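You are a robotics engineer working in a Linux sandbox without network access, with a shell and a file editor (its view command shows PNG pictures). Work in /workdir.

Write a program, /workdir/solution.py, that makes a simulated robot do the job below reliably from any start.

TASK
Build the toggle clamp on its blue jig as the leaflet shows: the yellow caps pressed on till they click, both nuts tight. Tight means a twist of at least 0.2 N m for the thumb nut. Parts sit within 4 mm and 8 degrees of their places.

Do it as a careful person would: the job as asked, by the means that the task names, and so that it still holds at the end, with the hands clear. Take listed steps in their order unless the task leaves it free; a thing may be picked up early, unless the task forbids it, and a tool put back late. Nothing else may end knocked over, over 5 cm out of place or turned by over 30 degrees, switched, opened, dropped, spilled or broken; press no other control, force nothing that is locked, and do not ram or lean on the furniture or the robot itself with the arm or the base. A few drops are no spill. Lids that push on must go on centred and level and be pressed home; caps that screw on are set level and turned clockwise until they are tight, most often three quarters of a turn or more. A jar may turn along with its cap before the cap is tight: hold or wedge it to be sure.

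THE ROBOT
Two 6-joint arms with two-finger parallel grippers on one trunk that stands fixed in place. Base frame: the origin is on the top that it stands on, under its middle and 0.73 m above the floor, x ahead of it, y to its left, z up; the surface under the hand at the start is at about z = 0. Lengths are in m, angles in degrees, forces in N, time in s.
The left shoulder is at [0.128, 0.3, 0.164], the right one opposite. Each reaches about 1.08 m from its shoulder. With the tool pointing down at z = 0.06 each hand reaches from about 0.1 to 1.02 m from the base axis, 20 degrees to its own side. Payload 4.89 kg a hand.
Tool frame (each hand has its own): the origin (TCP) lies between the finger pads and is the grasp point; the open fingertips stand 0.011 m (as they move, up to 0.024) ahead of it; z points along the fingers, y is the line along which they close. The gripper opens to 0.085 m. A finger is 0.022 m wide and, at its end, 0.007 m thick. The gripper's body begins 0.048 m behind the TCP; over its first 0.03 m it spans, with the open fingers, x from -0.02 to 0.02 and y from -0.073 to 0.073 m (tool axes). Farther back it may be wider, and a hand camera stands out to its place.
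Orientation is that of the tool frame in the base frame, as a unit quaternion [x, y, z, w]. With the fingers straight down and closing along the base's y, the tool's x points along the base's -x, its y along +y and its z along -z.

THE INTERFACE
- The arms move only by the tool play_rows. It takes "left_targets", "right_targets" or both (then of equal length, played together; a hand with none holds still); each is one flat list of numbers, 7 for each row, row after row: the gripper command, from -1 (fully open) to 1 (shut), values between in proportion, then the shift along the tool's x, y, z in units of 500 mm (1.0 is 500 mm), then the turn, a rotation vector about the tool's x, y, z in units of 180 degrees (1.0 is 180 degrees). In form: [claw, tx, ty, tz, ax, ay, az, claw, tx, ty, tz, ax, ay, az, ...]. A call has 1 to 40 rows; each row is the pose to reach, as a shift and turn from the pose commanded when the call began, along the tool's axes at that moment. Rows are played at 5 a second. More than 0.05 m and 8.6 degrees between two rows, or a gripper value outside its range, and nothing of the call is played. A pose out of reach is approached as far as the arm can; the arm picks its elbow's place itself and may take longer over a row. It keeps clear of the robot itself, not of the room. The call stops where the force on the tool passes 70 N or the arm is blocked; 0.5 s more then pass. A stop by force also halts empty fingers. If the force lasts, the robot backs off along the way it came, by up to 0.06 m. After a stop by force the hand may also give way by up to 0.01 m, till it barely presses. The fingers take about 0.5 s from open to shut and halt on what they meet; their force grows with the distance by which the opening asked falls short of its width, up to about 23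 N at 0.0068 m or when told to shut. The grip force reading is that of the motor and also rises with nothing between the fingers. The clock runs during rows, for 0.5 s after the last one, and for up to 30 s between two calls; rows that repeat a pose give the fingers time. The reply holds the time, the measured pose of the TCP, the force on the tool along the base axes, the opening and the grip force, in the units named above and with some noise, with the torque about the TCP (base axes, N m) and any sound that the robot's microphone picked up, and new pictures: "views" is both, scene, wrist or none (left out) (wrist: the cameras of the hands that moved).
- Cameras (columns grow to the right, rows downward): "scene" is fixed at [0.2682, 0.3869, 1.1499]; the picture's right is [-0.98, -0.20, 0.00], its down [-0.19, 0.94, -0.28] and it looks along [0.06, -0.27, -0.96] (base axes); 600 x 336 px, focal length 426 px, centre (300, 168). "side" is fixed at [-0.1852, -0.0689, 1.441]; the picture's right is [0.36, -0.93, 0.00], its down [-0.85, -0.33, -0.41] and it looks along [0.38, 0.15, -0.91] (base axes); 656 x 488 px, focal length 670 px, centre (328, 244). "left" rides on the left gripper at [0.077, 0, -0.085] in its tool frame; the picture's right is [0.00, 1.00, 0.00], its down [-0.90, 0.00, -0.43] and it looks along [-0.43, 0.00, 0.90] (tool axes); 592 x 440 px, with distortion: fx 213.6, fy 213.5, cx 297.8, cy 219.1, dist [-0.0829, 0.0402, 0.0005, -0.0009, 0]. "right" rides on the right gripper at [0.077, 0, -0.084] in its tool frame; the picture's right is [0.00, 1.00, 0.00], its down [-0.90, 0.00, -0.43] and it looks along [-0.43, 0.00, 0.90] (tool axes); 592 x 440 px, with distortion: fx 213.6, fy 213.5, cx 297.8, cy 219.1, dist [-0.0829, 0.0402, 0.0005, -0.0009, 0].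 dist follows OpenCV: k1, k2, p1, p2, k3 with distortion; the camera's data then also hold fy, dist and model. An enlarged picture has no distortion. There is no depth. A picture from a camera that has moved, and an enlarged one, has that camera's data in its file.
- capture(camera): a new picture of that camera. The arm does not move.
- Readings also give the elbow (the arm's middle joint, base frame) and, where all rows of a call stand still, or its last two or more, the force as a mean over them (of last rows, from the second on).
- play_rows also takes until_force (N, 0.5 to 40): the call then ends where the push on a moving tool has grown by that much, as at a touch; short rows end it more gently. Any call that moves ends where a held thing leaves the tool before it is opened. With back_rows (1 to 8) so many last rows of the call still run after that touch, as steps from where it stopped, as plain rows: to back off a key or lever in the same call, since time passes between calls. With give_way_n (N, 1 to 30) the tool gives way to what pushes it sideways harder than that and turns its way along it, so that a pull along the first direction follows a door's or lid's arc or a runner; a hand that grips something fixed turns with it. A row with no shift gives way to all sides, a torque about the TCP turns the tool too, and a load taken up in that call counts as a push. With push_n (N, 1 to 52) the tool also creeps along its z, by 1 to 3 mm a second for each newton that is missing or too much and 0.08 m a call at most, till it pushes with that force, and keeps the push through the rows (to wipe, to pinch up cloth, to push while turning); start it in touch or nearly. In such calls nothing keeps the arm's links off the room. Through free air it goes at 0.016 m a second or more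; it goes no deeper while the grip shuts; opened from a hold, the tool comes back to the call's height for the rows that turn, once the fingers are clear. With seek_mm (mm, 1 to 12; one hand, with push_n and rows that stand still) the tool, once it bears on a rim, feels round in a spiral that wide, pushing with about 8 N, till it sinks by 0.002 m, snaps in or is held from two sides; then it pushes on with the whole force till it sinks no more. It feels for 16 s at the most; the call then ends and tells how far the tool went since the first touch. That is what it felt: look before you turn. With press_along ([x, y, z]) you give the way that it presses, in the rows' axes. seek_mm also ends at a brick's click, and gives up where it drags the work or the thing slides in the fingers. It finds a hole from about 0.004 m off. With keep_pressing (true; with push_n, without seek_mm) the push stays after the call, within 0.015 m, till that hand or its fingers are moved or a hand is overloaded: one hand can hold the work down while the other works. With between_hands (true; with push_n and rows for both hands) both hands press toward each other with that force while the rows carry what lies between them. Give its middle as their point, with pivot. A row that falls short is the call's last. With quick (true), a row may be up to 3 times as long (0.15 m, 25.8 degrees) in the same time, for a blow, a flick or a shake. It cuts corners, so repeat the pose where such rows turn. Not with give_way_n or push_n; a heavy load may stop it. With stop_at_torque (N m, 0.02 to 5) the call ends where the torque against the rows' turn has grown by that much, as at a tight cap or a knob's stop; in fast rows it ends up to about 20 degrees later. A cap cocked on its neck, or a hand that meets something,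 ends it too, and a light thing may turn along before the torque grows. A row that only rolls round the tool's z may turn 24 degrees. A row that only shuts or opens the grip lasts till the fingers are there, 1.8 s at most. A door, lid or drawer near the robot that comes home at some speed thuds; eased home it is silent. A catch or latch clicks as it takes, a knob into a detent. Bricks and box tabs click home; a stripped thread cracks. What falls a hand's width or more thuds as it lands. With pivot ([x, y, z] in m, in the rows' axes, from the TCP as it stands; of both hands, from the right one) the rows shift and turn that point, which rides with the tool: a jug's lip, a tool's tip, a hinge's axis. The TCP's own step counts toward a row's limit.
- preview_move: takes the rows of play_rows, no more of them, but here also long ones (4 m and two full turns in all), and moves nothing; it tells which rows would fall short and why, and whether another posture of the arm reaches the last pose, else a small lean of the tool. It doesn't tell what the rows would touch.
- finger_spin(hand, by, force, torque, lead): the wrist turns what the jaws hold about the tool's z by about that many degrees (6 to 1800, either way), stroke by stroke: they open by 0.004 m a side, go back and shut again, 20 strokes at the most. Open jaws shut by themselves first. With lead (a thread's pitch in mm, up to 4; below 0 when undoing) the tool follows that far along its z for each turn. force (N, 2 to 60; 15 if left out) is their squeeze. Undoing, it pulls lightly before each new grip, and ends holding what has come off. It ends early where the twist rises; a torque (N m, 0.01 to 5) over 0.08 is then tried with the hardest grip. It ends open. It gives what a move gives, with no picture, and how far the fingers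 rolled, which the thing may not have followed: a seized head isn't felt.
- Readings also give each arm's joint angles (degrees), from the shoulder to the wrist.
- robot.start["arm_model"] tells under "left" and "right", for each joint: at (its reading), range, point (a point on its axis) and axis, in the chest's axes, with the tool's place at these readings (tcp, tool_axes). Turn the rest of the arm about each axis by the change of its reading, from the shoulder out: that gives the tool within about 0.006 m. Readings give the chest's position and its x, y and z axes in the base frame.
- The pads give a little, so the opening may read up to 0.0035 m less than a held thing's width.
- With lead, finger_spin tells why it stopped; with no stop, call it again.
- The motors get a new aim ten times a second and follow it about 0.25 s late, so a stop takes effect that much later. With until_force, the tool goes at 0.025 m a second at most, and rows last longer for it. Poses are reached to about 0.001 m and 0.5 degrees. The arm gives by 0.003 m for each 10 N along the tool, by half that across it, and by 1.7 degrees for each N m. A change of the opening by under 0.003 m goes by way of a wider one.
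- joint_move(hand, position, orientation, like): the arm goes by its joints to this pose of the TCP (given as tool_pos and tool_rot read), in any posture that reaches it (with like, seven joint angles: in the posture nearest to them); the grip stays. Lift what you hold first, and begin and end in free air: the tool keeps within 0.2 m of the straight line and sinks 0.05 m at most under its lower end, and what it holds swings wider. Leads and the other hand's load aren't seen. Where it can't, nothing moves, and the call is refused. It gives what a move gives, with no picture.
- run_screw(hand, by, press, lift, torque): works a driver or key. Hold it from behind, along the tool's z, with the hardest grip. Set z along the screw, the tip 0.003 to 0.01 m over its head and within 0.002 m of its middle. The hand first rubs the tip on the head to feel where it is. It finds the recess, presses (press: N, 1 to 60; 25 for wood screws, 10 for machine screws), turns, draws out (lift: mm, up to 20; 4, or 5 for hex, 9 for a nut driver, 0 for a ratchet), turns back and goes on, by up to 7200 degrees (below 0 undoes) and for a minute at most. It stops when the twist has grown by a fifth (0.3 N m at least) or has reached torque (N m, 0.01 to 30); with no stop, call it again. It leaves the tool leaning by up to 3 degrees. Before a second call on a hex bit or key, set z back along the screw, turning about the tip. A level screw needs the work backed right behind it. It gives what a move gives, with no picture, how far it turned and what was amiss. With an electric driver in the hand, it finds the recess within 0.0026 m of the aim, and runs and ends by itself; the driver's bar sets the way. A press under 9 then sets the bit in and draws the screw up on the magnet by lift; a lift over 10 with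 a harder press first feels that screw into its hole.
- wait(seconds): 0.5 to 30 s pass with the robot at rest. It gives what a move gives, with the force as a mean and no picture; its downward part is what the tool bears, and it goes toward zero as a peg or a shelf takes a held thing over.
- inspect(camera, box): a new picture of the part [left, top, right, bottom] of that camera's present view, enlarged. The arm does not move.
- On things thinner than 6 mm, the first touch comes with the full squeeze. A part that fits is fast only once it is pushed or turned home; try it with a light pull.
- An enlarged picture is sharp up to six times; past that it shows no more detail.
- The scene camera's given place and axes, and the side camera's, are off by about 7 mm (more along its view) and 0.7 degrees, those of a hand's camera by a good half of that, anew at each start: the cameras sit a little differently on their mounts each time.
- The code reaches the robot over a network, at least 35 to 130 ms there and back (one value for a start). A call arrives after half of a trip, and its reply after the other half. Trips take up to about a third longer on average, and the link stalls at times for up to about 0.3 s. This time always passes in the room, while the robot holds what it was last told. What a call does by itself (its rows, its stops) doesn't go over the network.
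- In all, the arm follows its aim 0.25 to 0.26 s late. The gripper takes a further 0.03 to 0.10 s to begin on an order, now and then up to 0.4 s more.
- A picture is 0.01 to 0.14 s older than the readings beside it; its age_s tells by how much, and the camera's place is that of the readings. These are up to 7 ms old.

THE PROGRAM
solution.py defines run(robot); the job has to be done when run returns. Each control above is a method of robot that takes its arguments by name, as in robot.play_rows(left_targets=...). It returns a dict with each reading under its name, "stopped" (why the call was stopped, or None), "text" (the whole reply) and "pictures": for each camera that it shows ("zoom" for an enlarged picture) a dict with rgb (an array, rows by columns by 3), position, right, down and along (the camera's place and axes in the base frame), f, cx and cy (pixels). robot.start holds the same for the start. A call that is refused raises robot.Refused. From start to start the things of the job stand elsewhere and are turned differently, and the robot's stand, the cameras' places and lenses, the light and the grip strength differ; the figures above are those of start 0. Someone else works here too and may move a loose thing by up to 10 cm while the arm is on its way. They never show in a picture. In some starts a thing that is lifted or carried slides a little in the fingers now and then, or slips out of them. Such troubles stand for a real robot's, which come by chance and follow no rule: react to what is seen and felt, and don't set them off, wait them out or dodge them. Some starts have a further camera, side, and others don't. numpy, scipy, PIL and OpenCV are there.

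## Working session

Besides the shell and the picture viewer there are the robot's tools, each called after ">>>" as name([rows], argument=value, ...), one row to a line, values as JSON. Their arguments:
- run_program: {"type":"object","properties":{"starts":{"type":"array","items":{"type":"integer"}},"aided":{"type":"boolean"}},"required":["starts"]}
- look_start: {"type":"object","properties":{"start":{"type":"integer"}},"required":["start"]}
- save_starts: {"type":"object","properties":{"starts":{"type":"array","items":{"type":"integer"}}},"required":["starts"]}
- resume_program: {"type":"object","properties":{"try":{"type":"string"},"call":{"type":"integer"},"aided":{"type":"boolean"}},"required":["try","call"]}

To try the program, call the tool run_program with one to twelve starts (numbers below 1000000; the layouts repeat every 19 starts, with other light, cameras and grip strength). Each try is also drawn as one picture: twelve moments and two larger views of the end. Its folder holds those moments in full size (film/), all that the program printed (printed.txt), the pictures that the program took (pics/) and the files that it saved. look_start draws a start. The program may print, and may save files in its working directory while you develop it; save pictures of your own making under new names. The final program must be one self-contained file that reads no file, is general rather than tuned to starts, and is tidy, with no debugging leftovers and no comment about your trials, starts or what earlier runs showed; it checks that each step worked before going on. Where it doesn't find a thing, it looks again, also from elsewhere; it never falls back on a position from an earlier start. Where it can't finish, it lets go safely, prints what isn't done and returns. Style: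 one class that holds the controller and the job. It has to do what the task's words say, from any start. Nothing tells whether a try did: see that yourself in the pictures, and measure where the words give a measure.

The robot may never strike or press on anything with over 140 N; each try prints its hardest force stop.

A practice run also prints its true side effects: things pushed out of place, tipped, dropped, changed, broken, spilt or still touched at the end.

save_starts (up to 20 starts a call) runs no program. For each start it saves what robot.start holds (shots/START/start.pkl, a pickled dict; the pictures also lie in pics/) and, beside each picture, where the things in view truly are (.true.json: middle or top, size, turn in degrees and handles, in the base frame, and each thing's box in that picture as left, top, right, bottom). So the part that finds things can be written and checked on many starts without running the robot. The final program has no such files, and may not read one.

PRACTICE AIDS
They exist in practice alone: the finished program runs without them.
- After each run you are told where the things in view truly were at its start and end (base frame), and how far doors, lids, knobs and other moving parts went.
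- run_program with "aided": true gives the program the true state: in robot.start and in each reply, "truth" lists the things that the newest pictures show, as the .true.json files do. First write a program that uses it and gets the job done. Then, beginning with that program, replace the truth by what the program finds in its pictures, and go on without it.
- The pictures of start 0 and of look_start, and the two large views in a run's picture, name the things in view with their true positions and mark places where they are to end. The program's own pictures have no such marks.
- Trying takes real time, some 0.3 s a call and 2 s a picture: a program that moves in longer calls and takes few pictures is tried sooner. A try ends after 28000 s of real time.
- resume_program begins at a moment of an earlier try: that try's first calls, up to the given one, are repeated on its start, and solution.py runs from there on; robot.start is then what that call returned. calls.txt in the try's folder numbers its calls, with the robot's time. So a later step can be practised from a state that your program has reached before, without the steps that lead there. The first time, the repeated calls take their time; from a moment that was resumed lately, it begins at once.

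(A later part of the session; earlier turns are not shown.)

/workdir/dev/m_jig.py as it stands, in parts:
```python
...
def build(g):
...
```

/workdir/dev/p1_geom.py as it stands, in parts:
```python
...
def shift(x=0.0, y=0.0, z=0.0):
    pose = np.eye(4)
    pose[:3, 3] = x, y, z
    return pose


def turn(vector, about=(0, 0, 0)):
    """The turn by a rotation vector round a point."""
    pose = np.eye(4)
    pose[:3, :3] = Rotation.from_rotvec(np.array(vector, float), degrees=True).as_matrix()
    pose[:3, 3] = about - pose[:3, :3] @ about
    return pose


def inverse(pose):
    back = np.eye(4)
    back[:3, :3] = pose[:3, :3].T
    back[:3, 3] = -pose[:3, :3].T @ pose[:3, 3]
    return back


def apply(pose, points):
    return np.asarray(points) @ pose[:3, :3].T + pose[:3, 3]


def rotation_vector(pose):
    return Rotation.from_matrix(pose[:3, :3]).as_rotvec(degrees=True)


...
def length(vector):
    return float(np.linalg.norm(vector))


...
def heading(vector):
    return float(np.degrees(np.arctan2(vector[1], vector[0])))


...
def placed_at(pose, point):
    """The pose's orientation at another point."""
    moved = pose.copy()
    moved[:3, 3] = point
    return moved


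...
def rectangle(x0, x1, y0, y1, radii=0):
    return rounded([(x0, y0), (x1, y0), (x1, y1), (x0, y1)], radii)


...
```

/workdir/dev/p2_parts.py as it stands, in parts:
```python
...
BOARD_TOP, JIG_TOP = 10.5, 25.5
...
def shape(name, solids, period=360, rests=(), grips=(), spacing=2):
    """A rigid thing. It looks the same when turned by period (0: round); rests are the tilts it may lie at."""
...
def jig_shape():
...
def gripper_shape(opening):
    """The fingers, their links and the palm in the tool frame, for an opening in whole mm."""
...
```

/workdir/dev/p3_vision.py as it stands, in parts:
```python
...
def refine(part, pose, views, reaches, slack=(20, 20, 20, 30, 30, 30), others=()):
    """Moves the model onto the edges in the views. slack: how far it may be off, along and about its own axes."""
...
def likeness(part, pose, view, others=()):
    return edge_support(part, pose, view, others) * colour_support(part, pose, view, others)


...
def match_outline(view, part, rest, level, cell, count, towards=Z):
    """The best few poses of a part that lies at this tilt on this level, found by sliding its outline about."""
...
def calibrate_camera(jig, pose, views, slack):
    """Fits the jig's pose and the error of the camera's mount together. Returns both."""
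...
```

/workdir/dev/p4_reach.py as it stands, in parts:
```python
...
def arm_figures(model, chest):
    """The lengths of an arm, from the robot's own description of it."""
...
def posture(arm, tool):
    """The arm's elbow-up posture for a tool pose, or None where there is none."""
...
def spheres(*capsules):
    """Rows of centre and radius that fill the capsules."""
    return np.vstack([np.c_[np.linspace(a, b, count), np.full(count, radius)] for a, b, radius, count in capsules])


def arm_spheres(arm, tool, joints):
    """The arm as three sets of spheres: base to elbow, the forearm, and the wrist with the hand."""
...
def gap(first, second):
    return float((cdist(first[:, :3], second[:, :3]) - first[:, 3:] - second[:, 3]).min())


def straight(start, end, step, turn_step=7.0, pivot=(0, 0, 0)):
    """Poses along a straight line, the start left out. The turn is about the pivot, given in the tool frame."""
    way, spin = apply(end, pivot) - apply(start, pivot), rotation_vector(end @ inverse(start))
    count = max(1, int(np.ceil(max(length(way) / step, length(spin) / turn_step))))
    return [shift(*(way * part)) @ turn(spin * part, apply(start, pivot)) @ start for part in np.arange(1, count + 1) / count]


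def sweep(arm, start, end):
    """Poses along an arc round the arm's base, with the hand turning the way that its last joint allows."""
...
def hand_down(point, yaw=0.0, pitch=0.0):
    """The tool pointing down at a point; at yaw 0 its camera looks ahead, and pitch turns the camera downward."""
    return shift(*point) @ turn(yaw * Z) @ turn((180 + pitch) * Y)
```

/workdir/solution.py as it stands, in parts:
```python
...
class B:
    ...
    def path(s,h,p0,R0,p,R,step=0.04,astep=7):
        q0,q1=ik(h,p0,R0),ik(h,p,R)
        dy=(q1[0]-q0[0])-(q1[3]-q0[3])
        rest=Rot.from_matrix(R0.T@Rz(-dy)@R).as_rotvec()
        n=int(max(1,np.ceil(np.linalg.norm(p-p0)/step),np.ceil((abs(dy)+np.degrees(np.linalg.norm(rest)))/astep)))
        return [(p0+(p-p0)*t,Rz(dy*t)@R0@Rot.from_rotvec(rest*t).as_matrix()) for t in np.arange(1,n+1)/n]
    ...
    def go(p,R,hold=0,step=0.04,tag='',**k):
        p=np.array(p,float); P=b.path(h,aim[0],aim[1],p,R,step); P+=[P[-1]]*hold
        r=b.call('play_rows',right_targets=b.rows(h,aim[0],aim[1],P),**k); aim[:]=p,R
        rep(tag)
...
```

```bash
cd /workdir; cat dev/base.py; cat dev/util.py; cat solution.py | tail -80
```

```text
import numpy as np, pickle, time
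from scipy.spatial.transform import Rotation as Rot
DOWN = Rot.from_quat([0,1,0,0]).as_matrix()
def Rz(a): return Rot.from_euler('z',a,degrees=True).as_matrix()
def Ry(a): return Rot.from_euler('y',a,degrees=True).as_matrix()
def Rx(a): return Rot.from_euler('x',a,degrees=True).as_matrix()
CAM=np.array([0.077,0,-0.085])
SIDE={'right':1,'left':-1}
def ik(h,p,R):
    s=SIDE[h]; base=np.array([0.06,-0.42*s]); z=R[:,2]; W=p-0.242*z
    d=W[:2]-base; rho=np.hypot(*d); r=np.sqrt(max(rho**2-0.134**2,1e-6)); phi=np.arctan2(d[1],d[0])-s*np.arcsin(min(1,0.134/rho))
    e=np.array([np.cos(phi),np.sin(phi),0]); a=np.array([-e[1],e[0],0]); u=np.cross(z,a); u/=np.linalg.norm(u)
    kr,kz=r-0.1*u@e,W[2]-0.1*u[2]-0.164
    c=(kr**2+kz**2-0.425**2-0.392**2)/(2*0.425*0.392); el=np.arccos(np.clip(c,-1,1))
    sh=np.arctan2(kr,kz)-np.arctan2(0.392*np.sin(el),0.425+0.392*np.cos(el))
    roll=np.arctan2(np.cross(-u,R[:,0])@z,-u@R[:,0])
    return np.degrees([phi,sh,el,roll])
class B:
    def __init__(s,robot):
        s.r=robot; s.last=robot.start; s.grip={'left':-1,'right':-1}; s.shots=[]
    def pose(s,h):
        return np.array(s.last[h+'_tool_pos']), Rot.from_quat(s.last[h+'_tool_rot']).as_matrix()
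    def call(s,name,**k):
        r=getattr(s.r,name)(**k)
        if 'left_tool_pos' in r: s.last=r
        if r.get('stopped'): print('STOPPED',name,r['stopped'])
        return r
    def path(s,h,p0,R0,p,R,step=0.04,astep=7):
        q0,q1=ik(h,p0,R0),ik(h,p,R)
        dy=(q1[0]-q0[0])-(q1[3]-q0[3])
        rest=Rot.from_matrix(R0.T@Rz(-dy)@R).as_rotvec()
        n=int(max(1,np.ceil(np.linalg.norm(p-p0)/step),np.ceil((abs(dy)+np.degrees(np.linalg.norm(rest)))/astep)))
        return [(p0+(p-p0)*t,Rz(dy*t)@R0@Rot.from_rotvec(rest*t).as_matrix()) for t in np.arange(1,n+1)/n]
    def rows(s,h,p0,R0,P):
        rows=[]
        for p,R in P: rows+=[s.grip[h],*(R0.T@(p-p0)/0.5),*(Rot.from_matrix(R0.T@R).as_rotvec(degrees=True)/180)]
        return [float(x) for x in rows]
    def move(s,h,p,R,hold=1,step=0.04,**k):
        p=np.array(p,float); p0,R0=s.pose(h); P=s.path(h,p0,R0,p,R,step); P+=[P[-1]]*hold
        for i in range(0,len(P),22):
            r=s.call('play_rows',**{h+'_targets':s.rows(h,p0,R0,P[i:i+22])},**k)
            p0,R0=P[i:i+22][-1]
            if r.get('stopped'): break
        return r
    def err(s,h,p,R):
        p0,R0=s.pose(h)
        return np.round((p0-p)*1000,2), np.round(Rot.from_matrix(R0@R.T).as_rotvec(degrees=True),2)
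    def look(s,h,target,dist,R):
        along=R@np.array([-0.4305,0,0.9026])
        p=np.array(target)-along*dist-R@CAM
        r=s.move(h,p,R,hold=2)
        e=s.err(h,p,R)
        if np.abs(e[0]).max()>4: print('look',h,p.round(3),e,s.last[h+'_joint angles'],ik(h,p,R).round(1),r['text'][-300:])
    def shot(s,h,tag,zoom=None,c=(298,219)):
        if zoom is None:
            r=s.call('capture',camera=h); pic=r['pictures'][h]
        else:
            w,hh=592/zoom/2,440/zoom/2
            r=s.call('inspect',camera=h,box=[c[0]-w,c[1]-hh,c[0]+w,c[1]+hh]); pic=r['pictures']['zoom']
        s.shots.append(dict(tag=tag,hand=h,pic=pic,pose=s.pose(h) if h in SIDE else None,truth=r.get('truth'),last={k:v for k,v in s.last.items() if k not in('pictures','text')}))
        return r
    def orbit(s,h,tag,t,d,z,views):
        for yaw,tl in views:
            s.look(h,t,d,Rz(yaw)@Ry(tl)@DOWN)
            s.shot(h,tag,z)
    def save(s,n='shots.pkl'): pickle.dump(s.shots,open(n,'wb'))
import numpy as np, pickle, cv2
def ray(pic,u,v):
    d=np.array([(u-pic['cx'])/pic['f'],(v-pic['cy'])/pic['f']])
    if 'dist' in pic:
        K=np.array([[pic['f'],0,pic['cx']],[0,pic['fy'],pic['cy']],[0,0,1]])
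        d=cv2.undistortPoints(np.array([[[u,v]]],float),K,np.array(pic['dist'])).ravel()
    return pic['right']*d[0]+pic['down']*d[1]+pic['along']
def onz(pic,u,v,z):
    r=ray(pic,u,v); return pic['position']+r*(z-pic['position'][2])/r[2]
def proj(pic,P):
    Q=(P-pic['position'])@np.array([pic['right'],pic['down'],pic['along']]).T
    x=Q[...,:2]/Q[...,2:]
    if 'dist' in pic:
        k1,k2,p1,p2,k3=pic['dist']; r2=(x**2).sum(-1,keepdims=True); x=x*(1+k1*r2+k2*r2**2)
    x[Q[...,2]<=0]=-1e3
    return x*pic['f']+[pic['cx'],pic['cy']]
def ortho(pic,x0,x1,y0,y1,z,res):
    xs=np.arange(x1,x0,-res); ys=np.arange(y1,y0,-res)
    X,Y=np.meshgrid(xs,ys,indexing='ij'); uv=proj(pic,np.stack([X,Y,X*0+z],-1)).astype(np.float32)
    return cv2.remap(pic['rgb'],uv[...,0],uv[...,1],cv2.INTER_CUBIC)
def ik(h,p,R):
    s=SIDE[h]; base=np.array([0.06,-0.42*s]); z=R[:,2]; W=p-0.242*z
    d=W[:2]-base; rho=np.hypot(*d); r=np.sqrt(max(rho**2-0.134**2,1e-6)); phi=np.arctan2(d[1],d[0])-s*np.arcsin(min(1,0.134/rho))
    e=np.array([np.cos(phi),np.sin(phi),0]); a=np.array([-e[1],e[0],0]); u=np.cross(z,a); u/=np.linalg.norm(u)
    kr,kz=r-0.1*u@e,W[2]-0.1*u[2]-0.164
    c=(kr**2+kz**2-0.425**2-0.392**2)/(2*0.425*0.392); el=np.arccos(np.clip(c,-1,1))
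    sh=np.arctan2(kr,kz)-np.arctan2(0.392*np.sin(el),0.425+0.392*np.cos(el))
    roll=np.arctan2(np.cross(-u,R[:,0])@z,-u@R[:,0])
    return np.degrees([phi,sh,el,roll])
class B:
    def __init__(s,robot):
        s.r=robot; s.last=robot.start; s.grip={'left':-1,'right':-1}; s.shots=[]
    def pose(s,h):
        return np.array(s.last[h+'_tool_pos']), Rot.from_quat(s.last[h+'_tool_rot']).as_matrix()
    def call(s,name,**k):
        r=getattr(s.r,name)(**k)
        if 'left_tool_pos' in r: s.last=r
        if r.get('stopped'): print('STOPPED',name,r['stopped'])
        return r
    def path(s,h,p0,R0,p,R,step=0.04,astep=7):
        q0,q1=ik(h,p0,R0),ik(h,p,R)
        dy=(q1[0]-q0[0])-(q1[3]-q0[3])
        rest=Rot.from_matrix(R0.T@Rz(-dy)@R).as_rotvec()
        n=int(max(1,np.ceil(np.linalg.norm(p-p0)/step),np.ceil((abs(dy)+np.degrees(np.linalg.norm(rest)))/astep)))
        return [(p0+(p-p0)*t,Rz(dy*t)@R0@Rot.from_rotvec(rest*t).as_matrix()) for t in np.arange(1,n+1)/n]
    def rows(s,h,p0,R0,P):
        rows=[]
        for p,R in P: rows+=[s.grip[h],*(R0.T@(p-p0)/0.5),*(Rot.from_matrix(R0.T@R).as_rotvec(degrees=True)/180)]
        return [float(x) for x in rows]
    def move(s,h,p,R,hold=1,step=0.04,**k):
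        p=np.array(p,float); p0,R0=s.pose(h); P=s.path(h,p0,R0,p,R,step); P+=[P[-1]]*hold
        for i in range(0,len(P),22):
            r=s.call('play_rows',**{h+'_targets':s.rows(h,p0,R0,P[i:i+22])},**k)
            p0,R0=P[i:i+22][-1]
            if r.get('stopped'): break
        return r
    def err(s,h,p,R):
        p0,R0=s.pose(h)
        return np.round((p0-p)*1000,2), np.round(Rot.from_matrix(R0@R.T).as_rotvec(degrees=True),2)
    def look(s,h,target,dist,R):
        along=R@np.array([-0.4305,0,0.9026])
        p=np.array(target)-along*dist-R@CAM
        r=s.move(h,p,R,hold=2)
        e=s.err(h,p,R)
        if np.abs(e[0]).max()>4: print('look',h,p.round(3),e,s.last[h+'_joint angles'],ik(h,p,R).round(1),r['text'][-300:])
    def shot(s,h,tag,zoom=None,c=(298,219)):
        if zoom is None:
            r=s.call('capture',camera=h); pic=r['pictures'][h]
        else:
            w,hh=592/zoom/2,440/zoom/2
            r=s.call('inspect',camera=h,box=[c[0]-w,c[1]-hh,c[0]+w,c[1]+hh]); pic=r['pictures']['zoom']
        s.shots.append(dict(tag=tag,hand=h,pic=pic,pose=s.pose(h) if h in SIDE else None,truth=r.get('truth'),last={k:v for k,v in s.last.items() if k not in('pictures','text')}))
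        return r
    def orbit(s,h,tag,t,d,z,views):
        for yaw,tl in views:
            s.look(h,t,d,Rz(yaw)@Ry(tl)@DOWN)
            s.shot(h,tag,z)
    def save(s,n='shots.pkl'): pickle.dump(s.shots,open(n,'wb'))
def run(robot):
    b=B(robot); np.set_printoptions(suppress=True,precision=2,linewidth=200)
    h='right'; aim=list(b.pose(h)); log=[]
    def go(p,R,hold=0,step=0.04,tag='',**k):
        p=np.array(p,float); P=b.path(h,aim[0],aim[1],p,R,step); P+=[P[-1]]*hold
        r=b.call('play_rows',right_targets=b.rows(h,aim[0],aim[1],P),**k); aim[:]=p,R
        rep(tag)
    def rep(tag):
        e=b.err(h,*aim); print(tag,e[0],e[1],b.last['clock'])
    def wait(t):
        b.call('wait',seconds=t); rep('   wait')
    p=np.array([0.33,-0.05,0.16]); R=DOWN
    go(p,R,tag='arrive'); 
    for t in(0.5,0.5,1,2,4): wait(t)
    for i in range(4): go(p,R,tag='same')
    for i in range(8): p=p-[0,0,0.002]; go(p,R,tag='dn2')
    for i in range(4): p=p-[0,0,0.008]; go(p,R,tag='dn8',step=0.001,hold=3)
    for i in range(4): p=p+[0,0,0.008]; go(p,R,tag='up8',step=0.001,hold=3)
    for i in range(6): p=p+[0,0.0003,0]; go(p,R,tag='y.3',hold=2)
    for i in range(6): p=p-[0.0003,0,0]; go(p,R,tag='x-.3',hold=2)
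    for t in(0.5,1,4): wait(t)
    for i in range(4): go(p,R,tag='hold10',hold=10)
```

View /workdir/start0/pics/000_side.png

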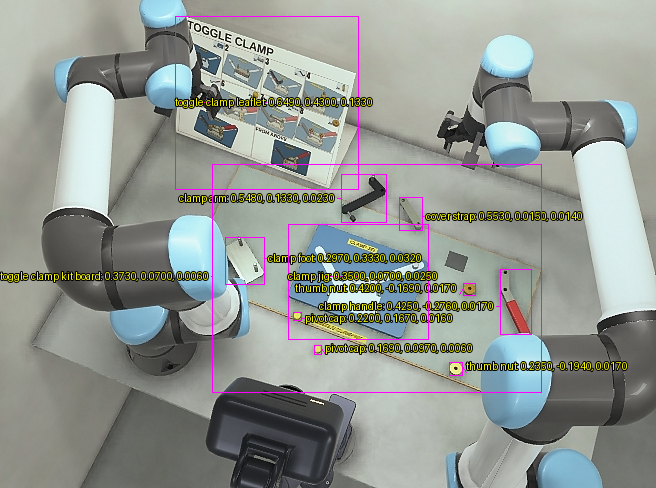

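```bash
cd /workdir; head -40 tmp/all.txt; ls tmp pics | head -80; ls runs/007_start1; cat shots/0/pics/000_scene.true.json | head -c 2500; python3 - <<'E'
import pickle
s=pickle.load(open('shots/0/start.pkl','rb'))
print(s.keys()); print(s['arm_model']['left'])
print(s['text'])
E
```

```text
0 ['scene', 'right', 'left', 'side'] [0.4886, 0.5074, 0.2693] [0.5567, -0.0716, 0.3289] [-0.0001, -0.0002, 0.1639] [0.2682 0.3869 1.1499] 426.1 (336, 600, 3) 213.6 (440, 592, 3)
1 ['scene', 'right', 'left', 'side'] [0.4924, 0.2686, 0.3497] [0.6429, -0.3091, 0.2505] [-0.0001, 0.0001, 0.1639] [-0.0932  0.004   0.8369] 253.7 (336, 600, 3) 213.6 (440, 592, 3)
2 ['scene', 'right', 'left', 'side'] [0.5408, 0.1489, 0.3199] [0.5652, -0.2914, 0.2778] [0.0001, -0.0001, 0.1639] [ 0.2357 -0.9498  0.4872] 460.9 (336, 600, 3) 213.6 (440, 592, 3)
3 ['scene', 'right', 'left', 'side'] [0.5997, 0.2779, 0.2788] [0.568, -0.3088, 0.3117] [-0.0, 0.0002, 0.1639] [0.0175 0.0185 1.1343] 406.0 (336, 600, 3) 213.6 (440, 592, 3)
4 ['scene', 'right', 'left', 'side'] [0.5537, 0.2609, 0.2837] [0.522, -0.2059, 0.3384] [0.0001, -0.0001, 0.164] [ 0.2242 -0.8362  0.7499] 461.6 (336, 600, 3) 213.6 (440, 592, 3)
5 ['scene', 'right', 'left', 'side'] [0.595, 0.1895, 0.254] [0.6374, -0.3736, 0.3216] [-0.0001, -0.0001, 0.164] [ 0.4567 -0.8182  0.6863] 461.6 (336, 600, 3) 213.6 (440, 592, 3)
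6 ['scene', 'right', 'left', 'side'] [0.523, 0.2031, 0.3599] [0.4969, -0.2607, 0.3369] [0.0001, 0.0, 0.1641] [ 0.5244 -0.8208  0.4196] 404.8 (336, 600, 3) 213.6 (440, 592, 3)
7 ['scene', 'right', 'left', 'side'] [0.6245, 0.3113, 0.3246] [0.6471, -0.2416, 0.2907] [0.0, -0.0, 0.164] [ 0.1502 -0.8454  0.5314] 457.9 (336, 600, 3) 213.6 (440, 592, 3)
8 ['scene', 'right', 'left', 'side'] [0.5956, 0.3464, 0.3557] [0.5384, -0.1577, 0.3166] [0.0, 0.0001, 0.1639] [ 0.1872 -0.8359  0.3402] 461.6 (336, 600, 3) 213.6 (440, 592, 3)
9 ['scene', 'right', 'left', 'side'] [0.5971, 0.3017, 0.2684] [0.6783, -0.2717, 0.2517] [-0.0, 0.0, 0.1639] [ 0.2367 -0.757   0.6654] 455.6 (336, 600, 3) 213.6 (440, 592, 3)
10 ['scene', 'right', 'left', 'side'] [0.5456, 0.1312, 0.3117] [0.6285, -0.4823, 0.2595] [-0.0, 0.0, 0.164] [ 0.4544 -1.0171  0.3567] 461.6 (336, 600, 3) 213.6 (440, 592, 3)
11 ['scene', 'right', 'left', 'side'] [0.5501, 0.1112, 0.3133] [0.663, -0.4455, 0.2818] [-0.0001, 0.0001, 0.164] [ 0.3159 -0.9516  0.577 ] 461.6 (336, 600, 3) 213.6 (440, 592, 3)
12 ['scene', 'right', 'left', 'side'] [0.385, -0.0522, 0.3471] [0.2896, -0.7578, 0.3591] [-0.0, 0.0, 0.1642] [-0.0922 -0.0125  0.8388] 206.5 (336, 600, 3) 213.6 (440, 592, 3)
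13 ['scene', 'right', 'left', 'side'] [0.6128, 0.459, 0.3025] [0.4666, -0.0876, 0.3525] [-0.0001, 0.0002, 0.1644] [ 0.1514 -0.7177  0.7144] 453.5 (336, 600, 3) 213.6 (440, 592, 3)
14 ['scene', 'right', 'left', 'side'] [0.5454, 0.1311, 0.268] [0.6348, -0.3596, 0.3208] [0.0, 0.0, 0.1641] [ 0.3823 -0.8381  0.7168] 417.7 (336, 600, 3) 213.6 (440, 592, 3)
15 ['scene', 'right', 'left', 'side'] [0.5927, 0.089, 0.3041] [0.4798, -0.2904, 0.3349] [0.0, 0.0001, 0.1639] [ 0.039  -0.2846  1.0833] 323.4 (336, 600, 3) 213.6 (440, 592, 3)
16 ['scene', 'right', 'left', 'side'] [0.5964, 0.231, 0.2613] [0.5767, -0.2763, 0.3109] [0.0001, 0.0001, 0.1638] [ 0.5103 -0.9736  0.3701] 409.4 (336, 600, 3) 213.6 (440, 592, 3)
17 ['scene', 'right', 'left', 'side'] [0.5589, 0.048, 0.3157] [0.581, -0.4687, 0.2852] [0.0001, 0.0, 0.1641] [-0.0919 -0.028   0.8434] 217.4 (336, 600, 3) 213.6 (440, 592, 3)
18 ['scene', 'right', 'left', 'side'] [0.5594, 0.0437, 0.3108] [0.4697, -0.5023, 0.2853] [0.0002, 0.0, 0.1639] [ 0.0421 -0.0987  1.1967] 443.9 (336, 600, 3) 213.6 (440, 592, 3)
19 ['scene', 'right', 'left', 'side'] [0.58, 0.5118, 0.3449] [0.5607, -0.0227, 0.3225] [0.0, 0.0001, 0.164] [0.5217 0.4304 1.103 ] 422.5 (336, 600, 3) 213.6 (440, 592, 3)
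--- 0
    clamp arm [0.548, 0.133, 0.023] [0.136, 0.09, 0.03] 4.0 7 [0.0, 0.047]
    clamp foot [0.297, 0.333, 0.032] [0.107, 0.055, 0.045] -127.0 0 [0.01, 0.055]
    clamp handle [0.425, -0.276, 0.017] [0.142, 0.106, 0.014] 178.0 0 [0.01, 0.024]
    clamp jig [0.35, 0.07, 0.025] [0.27, 0.195, 0.03] -90.0 0 [0.01, 0.04]
    cover strap [0.553, 0.015, 0.014] [0.094, 0.019, 0.017] -134.0 8 [-0.001, 0.029]
    pivot cap [0.169, 0.097, 0.006] [0.016, 0.016, 0.012] 34.0 0 [0.0, 0.013]
    pivot cap [0.22, 0.167, 0.016] [0.016, 0.016, 0.012] -20.0 0 [0.01, 0.023]
    short link [0.186, 0.391, 0.015] [0.031, 0.06, 0.03] -58.0 0 [0.0, 0.031]
    thumb nut [0.235, -0.194, 0.017] [0.026, 0.024, 0.014] -79.0 0 [0.01, 0.024]
    thumb nut [0.42, -0.169, 0.017] [0.026, 0.024, 0.014] 70.0 0 [0.01, 0.024]
    toggle clamp kit board [0.373, 0.07, 0.006] [0.76, 0.32, 0.012] -90.0 0 [0.0, 0.012]
    toggle clamp leaflet [0.649, 0.43, 0.133] [0.42, 0.193, 0.265] -91.0 0 [0.0, 0.265]
--- 1
    clamp arm [0.321, 0.387, 0.025] [0.136, 0.09, 0.03] -128.0 0 [0.01, 0.041]
    clamp foot [0.179, 0.134, 0.028] [0.107, 0.055, 0.045] -60.0 7 [0.0, 0.057]
    clamp handle [0.533, -0.25, 0.017] [0.142, 0.106, 0.014] -95.0 0 [0.01, 0.024]
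    clamp jig [0.35, 0.07, 0.025] [0.27, 0.195, 0.03] -90.0 0 [0.01, 0.04]
    cover strap [0.393, -0.18, 0.018] [0.094, 0.019, 0.017] -90.0 0 [0.01, 0.027]
    pivot cap [0.437, -0.203, 0.016] [0.016, 0.016, 0.012] -7.0 0 [0.01, 0.023]
pics:

tmp:
a.png
all.txt
b.png
c.png
jig.pkl
m0.png
m1.png
calls.txt
film
film.png
pics
printed.txt
solution.py
{"time_s": 0.0, "things": [{"name": "clamp foot", "centre": [0.297, 0.333, 0.032], "size": [0.107, 0.055, 0.045], "yaw": -127.0, "tilt": 0, "foot_top_z": [0.01, 0.055], "box": [270, 253, 313, 296]}, {"name": "clamp arm", "centre": [0.548, 0.133, 0.023], "size": [0.136, 0.09, 0.03], "yaw": 4.0, "tilt": 7, "foot_top_z": [0.0, 0.047], "box": [194, 165, 240, 199]}, {"name": "short link", "centre": [0.186, 0.391, 0.015], "size": [0.031, 0.06, 0.03], "yaw": -58.0, "tilt": 0, "foot_top_z": [0.0, 0.031], "box": [319, 296, 339, 314]}, {"name": "clamp handle", "centre": [0.425, -0.276, 0.017], "size": [0.142, 0.106, 0.014], "yaw": 178.0, "tilt": 0, "foot_top_z": [0.01, 0.024], "box": [264, 50, 316, 74]}, {"name": "cover strap", "centre": [0.553, 0.015, 0.014], "size": [0.094, 0.019, 0.017], "yaw": -134.0, "tilt": 8, "foot_top_z": [-0.001, 0.029], "box": [211, 131, 240, 154]}, {"name": "pivot cap", "centre": [0.22, 0.167, 0.016], "size": [0.016, 0.016, 0.012], "yaw": -20.0, "tilt": 0, "foot_top_z": [0.01, 0.023], "box": [328, 214, 334, 221]}, {"name": "pivot cap", "centre": [0.169, 0.097, 0.006], "size": [0.016, 0.016, 0.012], "yaw": 34.0, "tilt": 0, "foot_top_z": [0.0, 0.013], "box": [351, 194, 357, 200]}, {"name": "thumb nut", "centre": [0.235, -0.194, 0.017], "size": [0.026, 0.024, 0.014], "yaw": -79.0, "tilt": 0, "foot_top_z": [0.01, 0.024], "box": [344, 92, 353, 102]}, {"name": "thumb nut", "centre": [0.42, -0.169, 0.017], "size": [0.026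, 0.024, 0.014], "yaw": 70.0, "tilt": 0, "foot_top_z": [0.01, 0.024], "box": [280, 88, 289, 98]}, {"name": "toggle clamp leaflet", "centre": [0.649, 0.43, 0.133], "size": [0.42, 0.193, 0.265], "yaw": -91.0, "tilt": 0, "foot_top_z": [0.0, 0.265], "box": [62, 178, 209, 336]}, {"name": "clamp jig", "centre": [0.35, 0.07, 0.025], "size": [0.27, 0.195, 0.03], "yaw": -90.0, "tilt": 0, "foot_top_z": [0.01, 0.04], "box": [247, 123, 334, 228]}, {"name": "toggle clamp kit board", "centre": [0.373, 0.07, 0.006], "size": [0.76, 0.32, 0.012], "yaw": -90.0, "tilt": 0, "foot_top_z": [0.0, 0.012], "box": [193, 47, 361, 326]}]}dict_keys(['stopped', 'text', 'clock', 'left_tool_pos', 'left_tool_rot', 'left_contact_force', 'left_ft_torque', 'left_gripper_width', 'left_finger_force', 'left_joint angles', 'left_elbow', 'right_tool_pos', 'right_tool_rot', 'right_contact_force', 'right_ft_torque', 'right_gripper_width', 'right_finger_force', 'right_joint angles', 'right_elbow', 'chest position', 'chest axes', 'pictures', 'arm_model'])
{'at': [-29.34, -9.35, 0.0, 109.92, 100.57, 90.0, -29.34], 'range': [[-170.0, 170.0], [-95.0, 112.0], [0.0, 0.0], [2.0, 164.0], [-66.0, 273.0], [-170.0, 170.0], [-175.0, 175.0]], 'point': [[0.06, 0.42, 0.0], [0.1276, 0.2997, 0.0], [0.1276, 0.2997, 0.0], [0.0032, 0.3801, 0.4194], [0.3392, 0.5689, 0.3475], [0.4014, 0.4582, 0.3475], [0.4886, 0.5072, 0.2475]], 'axis': [[0.0, 0.0, -1.0], [-0.49, 0.8717, 0.0], [0.0, 0.0, 0.0], [-0.49, 0.8717, 0.0], [0.49, -0.8717, 0.0], [0.8717, 0.49, 0.0001], [-0.0001, 0.0, 1.0]], 'slides': [False, False, False, False, False, False, False], 'tcp': [0.4886, 0.5072, 0.1055], 'tool_axes': [[-1.0, 0.0, -0.0001], [0.0, 1.0, 0.0], [0.0001, 0.0, -1.0]]}
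clock: 0.0
left_tool_pos: [0.4886, 0.5074, 0.2693]
left_tool_rot: [0.0, 1.0, 0.0, 0.0]
left_contact_force: [1.0, -0.6, -0.6]
left_ft_torque: [0.0, -0.01, 0.0]
left_gripper_width: 0.0853
left_finger_force: 0.0
left_joint angles: [-29.3, -9.4, 0.0, 109.9, 100.6, 90.0, -29.3]
left_elbow: [0.0039, 0.38, 0.5813]
right_tool_pos: [0.5567, -0.0716, 0.3289]
right_tool_rot: [0.0, 1.0, 0.0, 0.0]
right_contact_force: [-0.4, 0.3, 0.7]
right_ft_torque: [0.0, -0.02, 0.02]
right_gripper_width: 0.0851
right_finger_force: 0.2
right_joint angles: [22.3, 13.5, 0.0, 77.4, 91.0, 90.0, 22.3]
right_elbow: [0.1494, -0.3738, 0.5753]
chest position: [-0.0001, -0.0002, 0.1639]
chest axes: [[1.0, 0.0, 0.0], [0.0, 1.0, 0.0], [0.0, 0.0, 1.0]]
```

```bash
cd /workdir; python3 - <<'E'
import json,glob
for s in range(19):
    seen={}
    for f in glob.glob(f'shots/{s}/pics/*.true.json'):
        for t in json.load(open(f))['things']:
            seen[(t['name'],tuple(t['centre']))]=t
    o=[]
    for (n,c),t in sorted(seen.items()):
        if 'board' in n or 'leaflet' in n: continue
        o.append(f"{n.split()[-1]}({c[0]*1000:.0f},{c[1]*1000:.0f},{c[2]*1000:.0f} y{t['yaw']:.0f} t{t['tilt']})")
    print(s,' '.join(o))
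E
ls runs/004_start1/pics | head; cat runs/007_start1/calls.txt | head -20
```

```text
0 arm(548,133,23 y4 t7) foot(297,333,32 y-127 t0) handle(425,-276,17 y178 t0) jig(350,70,25 y-90 t0) strap(553,15,14 y-134 t8) cap(169,97,6 y34 t0) cap(220,167,16 y-20 t0) link(186,391,15 y-58 t0) nut(235,-194,17 y-79 t0) nut(420,-169,17 y70 t0)
1 arm(321,387,25 y-128 t0) foot(179,134,28 y-60 t7) handle(533,-250,17 y-95 t0) jig(350,70,25 y-90 t0) strap(393,-180,18 y-90 t0) cap(437,-203,16 y-7 t0) cap(480,35,16 y-38 t0) link(303,260,25 y-148 t0) nut(331,-320,9 y-109 t21) nut(501,-94,18 y-91 t9)
2 arm(434,263,25 y-116 t0) foot(213,332,32 y79 t0) handle(517,-317,17 y-150 t0) jig(350,-30,25 y-90 t0) strap(259,-367,18 y-166 t0) cap(140,-43,6 y70 t0) cap(385,-395,16 y61 t0) link(200,13,15 y-10 t0) nut(340,-291,17 y-80 t0) nut(480,-84,17 y171 t0)
3 arm(386,230,25 y-168 t0) foot(231,335,32 y-152 t0) handle(489,-260,17 y-130 t0) strap(468,-85,14 y14 t8) cap(220,-243,16 y60 t0) cap(322,-320,16 y-23 t0) link(337,330,25 y119 t0) nut(187,-143,17 y156 t0) nut(233,-333,17 y-104 t0)
4 arm(443,284,25 y-121 t0) foot(306,233,32 y63 t0) handle(572,-322,12 y-155 t8) jig(350,-30,25 y-90 t0) strap(172,-168,8 y57 t0) cap(157,-2,6 y16 t0) cap(493,-107,16 y8 t0) link(182,235,15 y-47 t0) nut(177,-59,7 y17 t0) nut(224,-282,17 y101 t0)
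5 arm(258,415,25 y30 t0) foot(169,188,28 y173 t6) handle(500,-263,17 y-80 t0) jig(350,70,25 y-90 t0) strap(299,-299,14 y-57 t8) cap(137,104,6 y22 t0) cap(147,-167,6 y24 t0) link(533,110,25 y154 t0) nut(408,-306,17 y87 t0) nut(514,-36,17 y128 t0)
6 arm(387,391,25 y97 t0) foot(179,306,28 y114 t8) handle(481,-211,17 y-42 t0) jig(351,70,25 y-90 t0) strap(186,-143,8 y82 t0) cap(83,-152,6 y-111 t0) cap(333,-294,16 y-6 t0) link(168,47,15 y-86 t0) nut(283,-290,17 y-138 t0) nut(308,-229,17 y104 t0)
7 arm(405,314,25 y-66 t0) foot(223,361,32 y79 t0) handle(550,-263,14 y-6 t5) strap(537,-88,14 y140 t8) cap(159,-158,6 y-25 t0) cap(162,67,6 y-120 t0) link(191,7,15 y-14 t0) nut(260,-152,17 y13 t0) nut(397,-320,17 y0 t0)
8 arm(416,397,25 y6 t0) foot(176,338,22 y87 t0) handle(554,-86,13 y-87 t11) jig(350,70,25 y-90 t0) strap(561,102,13 y54 t10) cap(167,-100,6 y61 t0) cap(223,-162,16 y-73 t0) link(281,318,25 y75 t0) nut(292,-160,17 y-43 t0) nut(445,-296,17 y2 t0)
9 arm(456,245,25 y100 t0) foot(250,310,32 y31 t0) handle(507,-239,17 y-147 t0) jig(350,20,25 y-90 t0) strap(175,26,14 y161 t7) cap(250,-317,16 y157 t0) cap(251,-230,16 y83 t0) link(557,47,20 y-72 t12) nut(165,-132,7 y127 t0) nut(498,-89,17 y69 t0)
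10 arm(414,263,25 y117 t0) foot(202,266,32 y121 t0) handle(501,47,14 y-47 t5) jig(300,20,25 y-90 t0) strap(391,-306,18 y164 t0) cap(249,-369,6 y84 t0) cap(386,-206,16 y92 t0) link(151,-22,23 y64 t15) nut(222,-326,17 y-80 t0) nut(399,-148,17 y-88 t0)
11 arm(428,338,25 y53 t0) foot(184,316,29 y7 t7) handle(455,-258,18 y15 t3) jig(351,-30,25 y-90 t0) strap(257,-339,18 y-40 t0) cap(181,-7,6 y165 t0) cap(532,-60,16 y126 t0) link(183,124,9 y88 t90) nut(205,-223,12 y-144 t49) nut(496,-117,17 y-70 t0)
12 arm(417,209,25 y-87 t0) foot(286,189,32 y-51 t0) handle(519,-428,17 y41 t0) jig(351,-80,25 y-90 t0) strap(319,-406,18 y-59 t0) cap(155,-135,6 y28 t0) cap(195,-370,8 y91 t90) link(180,177,15 y51 t0) nut(199,-311,7 y175 t0) nut(372,-282,17 y-60 t0)
13 arm(430,341,25 y-171 t0) foot(236,469,29 y2 t14) handle(570,-181,7 y-143 t0) jig(350,70,25 y-90 t0) strap(515,79,14 y29 t8) cap(273,-251,16 y86 t0) cap(334,-285,16 y-104 t0) link(182,323,15 y113 t0) nut(199,-67,7 y29 t0) nut(480,-45,17 y-150 t0)
14 arm(435,216,25 y-1 t0) foot(267,305,32 y88 t0) handle(465,-376,17 y68 t0) jig(351,-30,25 y-90 t0) strap(540,-7,14 y-155 t8) cap(219,-151,16 y-117 t0) cap(303,-325,16 y-175 t0) link(179,236,15 y151 t0) nut(189,-262,7 y-53 t0) nut(197,-351,7 y129 t0)
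15 arm(300,225,25 y-8 t0) foot(233,364,30 y6 t14) handle(383,-282,17 y-165 t0) jig(351,-30,25 y-90 t0) strap(177,-251,8 y50 t0) cap(215,-7,16 y1 t0) cap(544,-104,8 y-92 t88) link(521,39,25 y96 t0) nut(229,-369,17 y-1 t0) nut(337,-378,17 y96 t0)
16 arm(424,347,25 y-96 t0) foot(215,349,32 y13 t0) handle(481,-382,17 y139 t0) jig(350,-30,25 y-90 t0) strap(293,-395,14 y-139 t8) cap(82,-175,6 y66 t0) cap(579,-57,6 y44 t0) link(334,361,23 y-6 t15) nut(184,-262,7 y-54 t0) nut(203,-336,9 y38 t21)
17 arm(533,-15,25 y116 t0) foot(292,246,32 y0 t0) handle(505,-303,17 y103 t0) jig(351,-30,25 y-90 t0) strap(175,-208,8 y89 t0) cap(244,-197,16 y61 t0) cap(506,-147,16 y128 t0) link(170,-19,15 y-122 t0) nut(187,-365,7 y3 t0) nut(319,-270,17 y159 t0)
18 arm(365,204,25 y-60 t0) foot(227,316,32 y116 t0) handle(481,-294,17 y-90 t0) jig(351,-30,25 y-90 t0) strap(237,-409,14 y-76 t8) cap(230,-209,16 y23 t0) cap(288,-279,16 y-140 t0) link(164,29,15 y-118 t0) nut(186,-166,7 y-15 t0) nut(237,-283,17 y-54 t0)
000_left.json
000_left.png
000_right.json
000_right.png
000_scene.json
000_scene.png
000_side.json
000_side.png
003_left.json
003_left.png
1 3.0 s play_rows
2 4.1 s wait
3 5.2 s wait
4 6.8 s wait
5 9.4 s wait
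6 14.0 s wait
7 14.8 s play_rows
8 15.6 s play_rows
9 16.4 s play_rows
10 17.3 s play_rows
11 18.1 s play_rows
12 18.9 s play_rows
13 19.7 s play_rows
14 20.5 s play_rows
15 21.4 s play_rows
16 22.2 s play_rows
17 23.0 s play_rows
18 23.8 s play_rows
19 26.8 s play_rows
20 29.8 s play_rows
```

```bash
cd /workdir; cat > dev/p5_job.py <<'E'


# ---------------------------------------------------------------- the job

SIDES = {"left": 1, "right": -1}
OPEN = 85
LENS = np.array([77.0, 0.0, -85.0])
POLE = spheres(((0, 0, 0), (0, 0, 40), 50, 2), ((0, 0, 70), (-90, 0, 780), 40, 18), ((-90, -70, 840), (-90, 70, 840), 70, 3))
# The workplace, in the jig's frame.
BOARD = rectangle(-350, 410, -99.5, 220.5)
SIDE_WALL, BACK_WALL, LEAFLET_END, LEAFLET_FOOT = -595, 437, -40, 237


class ClampBuilder:
    """Finds the kit with the hand cameras and puts the clamp together, part by part."""

    def __init__(self, robot):
        self.robot, self.reading = robot, robot.start
        chest = np.array(robot.start["chest position"])
        self.arm = {hand: arm_figures(robot.start["arm_model"][hand], chest) for hand in SIDES}
        self.aim = {hand: self.tool(hand) for hand in SIDES}
        self.jaws = dict.fromkeys(SIDES, OPEN)
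        self.mount = dict.fromkeys(SIDES, np.eye(4))
        self.jig = Record(part=jig_shape(), pose=None)
        self.views = []

    # ------------------------------------------------------------ moving

    def call(self, control, **arguments):
        reply = getattr(self.robot, control)(**arguments)
        if "left_tool_pos" in reply:
            self.reading = reply
        return reply

    def tool(self, hand):
        pose = shift(*1000 * np.array(self.reading[hand + "_tool_pos"]))
        pose[:3, :3] = Rotation.from_quat(self.reading[hand + "_tool_rot"]).as_matrix()
        return pose

    def width(self, hand):
        return 1000 * self.reading[hand + "_gripper_width"]

    def rows(self, hand, poses):
        steps = [inverse(self.aim[hand]) @ pose for pose in poses]
        rows = [np.r_[1 - 2 * self.jaws[hand] / OPEN, step[:3, 3] / 500, rotation_vector(step) / 180] for step in steps]
        return {hand + "_targets": np.concatenate(rows).tolist()}

    def play(self, hand, poses, **options):
        """Plays the poses as rows. Returns why the arm stopped early, or None."""
        for first in range(0, len(poses), 20):
            batch = poses[first:first + 20]
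            stopped = self.call("play_rows", **self.rows(hand, batch), **options)["stopped"]
            self.aim[hand] = self.tool(hand) if stopped else batch[-1]
            if stopped:
                return stopped
        return None

    def parking(self, hand):
        return hand_down(self.arm[hand].base + (320, -135 * SIDES[hand], 440))

    def body(self, hand, tool):
        joints = posture(self.arm[hand], tool)
        return POLE if joints is None else np.vstack([POLE, *arm_spheres(self.arm[hand], tool, joints)])

    def clearance(self, hand, tool, obstacles):
        """The arm's least distance from itself, the obstacles and the room; below zero where it can't go."""
        joints = posture(self.arm[hand], tool)
        if joints is None or abs(joints.roll) > 170 or abs(joints.bearing) > 160:
            return -100.0
        inner, middle, outer = arm_spheres(self.arm[hand], tool, joints)
        moving = np.vstack([inner[6:], middle, outer])
        gaps = [gap(outer, inner), gap(outer[7:], middle[:11]), gap(moving, obstacles),
                (moving[:-1, 2] - moving[:-1, 3]).min()]
        if self.jig.pose is not None:
            (x, y, _), z, radius = apply(inverse(self.jig.pose), moving[:, :3]).T, moving[:, 2], moving[:, 3]
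            leaflet = np.maximum.reduce([0.866 * (LEAFLET_FOOT - y) + 0.5 * z, x - LEAFLET_END, z - 270])
            gaps += [(np.minimum(x - SIDE_WALL, BACK_WALL - y) - radius).min() - 10, (leaflet - radius)[:-1].min()]
        return min(gaps)

    def route(self, hand, goal, height):
        """Poses that lead to the goal with the arm clear, passing no lower than height, or None."""
        arm, start = self.arm[hand], self.aim[hand]
        obstacles = self.body(other(hand), self.aim[other(hand)])
        least = min(6.0, self.clearance(hand, start, obstacles) - 1)
        raised = [placed_at(pose, (*pose[:2, 3], max(pose[2, 3], height))) for pose in (start, goal)]
        hubs = [hand_down(arm.base + (x, -y * SIDES[hand], z), yaw)
                for x, y, z in ((330, 230, 60), (380, 120, 160), (300, 380, 60)) for yaw in (0, 90, -90)]
        for stops in [[]] + [[hub] for hub in hubs]:
            stops = [raised[0], *stops, raised[1]]
            poses = straight(start, raised[0], 30) if start[2, 3] < height else []
            poses += [pose for a, b in zip(stops, stops[1:]) for pose in sweep(arm, a, b)]
            poses += straight(raised[1], goal, 30) if goal[2, 3] < height else []
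            if all(self.clearance(hand, pose, obstacles) > least for pose in poses):
                return poses
        return None

    def travel(self, hand, goal, height=140):
        """Moves through free air to the goal. Returns whether the hand got there."""
        for _ in range(3):
            poses = self.route(hand, goal, height)
            if poses is None or self.play(hand, poses + [goal]):
                return False
            error = inverse(goal) @ self.tool(hand)
            if length(error[:3, 3]) < 2.5 and length(rotation_vector(error)) < 1:
                # The arm lands with some scatter, so one reading corrects the commanded pose only in part.
                self.aim[hand] = goal @ shift(*0.3 * error[:3, 3]) @ turn(0.3 * rotation_vector(error))
                return True
            self.aim[hand] = self.tool(hand)
        return False

    def make_room(self, hand):
        """Parks the other arm."""
        idle = other(hand)
        if length((self.aim[idle] - self.parking(idle))[:3, 3]) > 20 and not self.travel(idle, self.parking(idle), 200):
            raise RuntimeError(f"the {idle} arm could not be parked")

    # ------------------------------------------------------------ looking

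    def look(self, hand, point, radius):
        """An enlarged picture of the room round a point."""
        lens, tool = self.robot.start["pictures"][hand], self.tool(hand)
        camera = tool @ shift(*LENS) @ turn(-25.5 * Y) @ turn(90 * Z)
        local, size = apply(inverse(camera), point), np.array(lens["rgb"].shape[1::-1])
        half = size / size[1] * np.clip(lens["f"] * radius / local[2], size[1] / 12, size[1] / 2)
        middle = np.clip(local[:2] / local[2] * lens["f"] + (lens["cx"], lens["cy"]), half, size - half)
        picture = self.call("inspect", camera=hand, box=np.r_[middle - half, middle + half].round().tolist())["pictures"]["zoom"]
        nominal = shift(*1000 * np.array(picture["position"]))
        nominal[:3, :3] = Rotation.from_matrix(np.c_[picture["right"], picture["down"], picture["along"]]).as_matrix()
        return Record(rgb=picture["rgb"], f=picture["f"], centre=np.array([picture["cx"], picture["cy"]]) - 0.5, cache={},
                      nominal=nominal, camera=nominal @ self.mount[hand], tool=tool,
                      gripper=gripper_shape(round(self.width(hand))))

    def look_from(self, hand, point, radius, distance, bearings):
        """Looks at a point from the first (yaw, pitch) that the hand can take. Returns the view, or None."""
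        self.make_room(hand)
        for yaw, pitch in bearings:
            if self.travel(hand, hand_down(point, yaw, pitch) @ shift(0.18 * distance - LENS[0], 0, -distance - LENS[2])):
                return self.look(hand, point, radius)
        return None

    def find_jig(self):
        jig = self.jig
        for hand, point in (("right", (330, 0, 0)), ("left", (330, 200, 0)), ("right", (330, -250, 0)), ("right", (450, 0, 0))):
            view = self.look_from(hand, point, 400, 420, [(0, 0)])
            if view is None:
                continue
            poses = [refine(jig.part, pose, [view], (8, 6, 4, 3, 2, 2), (20, 20, 3, 0.5, 0.5, 10))
                     for pose in match_outline(view, jig.part, np.eye(4), BOARD_TOP, 4, 4)]
            scores = [likeness(jig.part, pose, view) for pose in poses]
            if poses and max(scores) > 0.4:
                return poses[np.argmax(scores)]
        raise RuntimeError("the jig was not found")

    def calibrate(self, hand, slack):
        """Learns how the hand's camera sits on its mount, from several views of the jig."""
        jig, ahead = self.jig, heading(self.jig.pose[:3, 1])
        views = []
        for x, y, distance, yaw, pitch in ((30, 37, 300, 0, 0), (-30, 30, 190, -70, 12), (90, 50, 190, 70, 12),
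                                           (30, 20, 200, 0, -25), (30, 50, 200, -140 * SIDES[hand], -10)):
            view = self.look_from(hand, apply(jig.pose, (x, y, 0)), 0.45 * distance, distance, [(ahead + yaw, pitch)])
            views += [view] if view else []
        if len(views) >= 3:
            jig.pose, self.mount[hand] = calibrate_camera(jig.part, jig.pose, views, slack)
        if len(views) < 3 or min(likeness(jig.part, jig.pose, view) for view in views) < 0.3:
            raise RuntimeError(f"the {hand} camera's views of the jig don't agree")

    def survey(self, hand, nudge=(0, 0)):
        """Views of the hand's side of the bench."""
        side, ahead = SIDES[hand], heading(self.jig.pose[:3, 1])
        points = [apply(self.jig.pose, (30 - side * out + nudge[0], 25 + nudge[1], -20)) for out in (30, 190, 350)]
        views = [self.look_from(hand, point, 200, 370, [(ahead + 90 * side, 0), (ahead - 90 * side, 0)]) for point in points]
        return [view for view in views if view]


def other(hand):
    return "left" if hand == "right" else "right"
E
cat > dev/build.sh <<'E'
#!/bin/sh
# usage: build.sh [tail.py]
cd /workdir
cat dev/p1_geom.py dev/p2_parts.py dev/p3_vision.py dev/p4_reach.py dev/p5_job.py > dev/lib.py
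cat dev/lib.py ${1:-/dev/null} > solution.py
python3 -c "import ast;ast.parse(open('/workdir/solution.py').read())"
E
chmod +x dev/build.sh
cat > dev/t_survey.py <<'E'


import pickle, time
np.set_printoptions(suppress=True, precision=2, linewidth=200)
def dump_view(v):
    return dict(rgb=cv2.imencode('.png', v.rgb)[1], f=v.f, centre=v.centre, nominal=v.nominal, camera=v.camera, tool=v.tool, opening=v.opening, hand=v.hand, tag=v.tag)
class Dev(ClampBuilder):
    log = []; tag = ''
    def look(self, hand, point, radius):
        v = super().look(hand, point, radius); v.opening = round(self.width(hand)); v.hand = hand; v.tag = self.tag
        self.log.append(v); return v
    def call(self, control, **k):
        r = super().call(control, **k)
        if r.get('stopped'): print('STOP', control, r['stopped'])
        return r
    def travel(self, hand, goal, height=140):
        ok = super().travel(hand, goal, height)
        if not ok: print('travel failed', hand, goal[:3, 3], heading(-goal[:3, 0]), self.clearance(hand, goal, self.body(other(hand), self.aim[other(hand)])), self.tool(hand)[:3, 3])
        return ok
def run(robot):
    b = Dev(robot); b.log = []; t = time.time()
    try:
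        b.tag = 'find'; b.jig.pose = b.find_jig(); print('jig', apply(b.jig.pose, (30, 37.5, 0)), rotation_vector(b.jig.pose), time.time() - t)
        for hand, slack in (('right', (20, 20, 1, 0.1, 0.1, 5)), ('left', (0.3, 0.3, 0.3, 0.05, 0.05, 0.1))):
            b.tag = 'cal'; n = len(b.log); b.calibrate(hand, slack)
            print(hand, 'jig', apply(b.jig.pose, (30, 37.5, 0)), rotation_vector(b.jig.pose), 'mount', b.mount[hand][:3, 3], rotation_vector(b.mount[hand]), np.array([likeness(b.jig.part, b.jig.pose, v) for v in b.log[n:]]))
            b.tag = 'survey'; b.survey(hand)
        print('done', b.reading['clock'], time.time() - t)
    finally:
        pickle.dump(dict(views=[dump_view(v) for v in b.log], jig=b.jig.pose), open('views.pkl', 'wb'))
E
dev/build.sh dev/t_survey.py; python3 - <<'E'
import sys; sys.path.insert(0,'dev')
from lib import *
import pickle
np.set_printoptions(suppress=True,precision=2,linewidth=200)
for s in range(20):
    r=Record(start=pickle.load(open(f'shots/{s}/start.pkl','rb')))
    b=ClampBuilder(r)
    p=b.route('left',b.parking('left'),200)
    c=b.clearance('left',b.aim['left'],b.body('right',b.aim['right']))
    b.aim['left']=b.parking('left')
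    g=hand_down((330,0,0)) @ shift(0.18 * 420 - LENS[0], 0, -420 - LENS[2])
    q=b.route('right',g,140)
    print(s,round(c),p and len(p),q and len(q))
print(b.parking('left'),posture(b.arm['left'],b.parking('left')))
pic=r.start['pictures']['left']; print(np.c_[pic['right'],pic['down'],pic['along'],pic['position']]); print(b.tool('left')@ shift(*LENS) @ turn(-25.5 * Y) @ turn(90 * Z))
E
```

```text
0 102 14 8
1 102 7 14
2 102 10 11
3 102 11 10
4 102 10 7
5 102 10 14
6 102 8 9
7 102 11 13
8 102 11 8
9 102 12 15
10 102 11 17
11 102 11 17
12 102 16 25
13 102 15 5
14 102 11 14
15 102 12 10
16 102 11 10
17 102 13 15
18 102 13 16
19 102 15 8
[[ -1.    0.    0.  380. ]
 [  0.    1.    0.  285.1]
 [ -0.    0.   -1.  604. ]
 [  0.    0.    0.    1. ]] namespace(bearing=np.float64(-0.18240069046672502), roll=np.float64(-0.18240069046672502), wrist=array([380.  , 285.1 , 845.99]), link=array([ 1., -0.,  0.]), inward=array([-0., -1., -0.]), elbow=array([-10.34, 420.32, 583.18]), knuckle=array([280.49, 419.4 , 845.99]))
[[-0.    0.9   0.43  0.5 ]
 [ 1.    0.    0.    0.51]
 [ 0.    0.43 -0.9   0.43]]
[[ -0.     0.9    0.43 503.  ]
 [  1.     0.     0.   511.8 ]
 [ -0.     0.43  -0.9  429.9 ]
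 [  0.     0.     0.     1.  ]]
```

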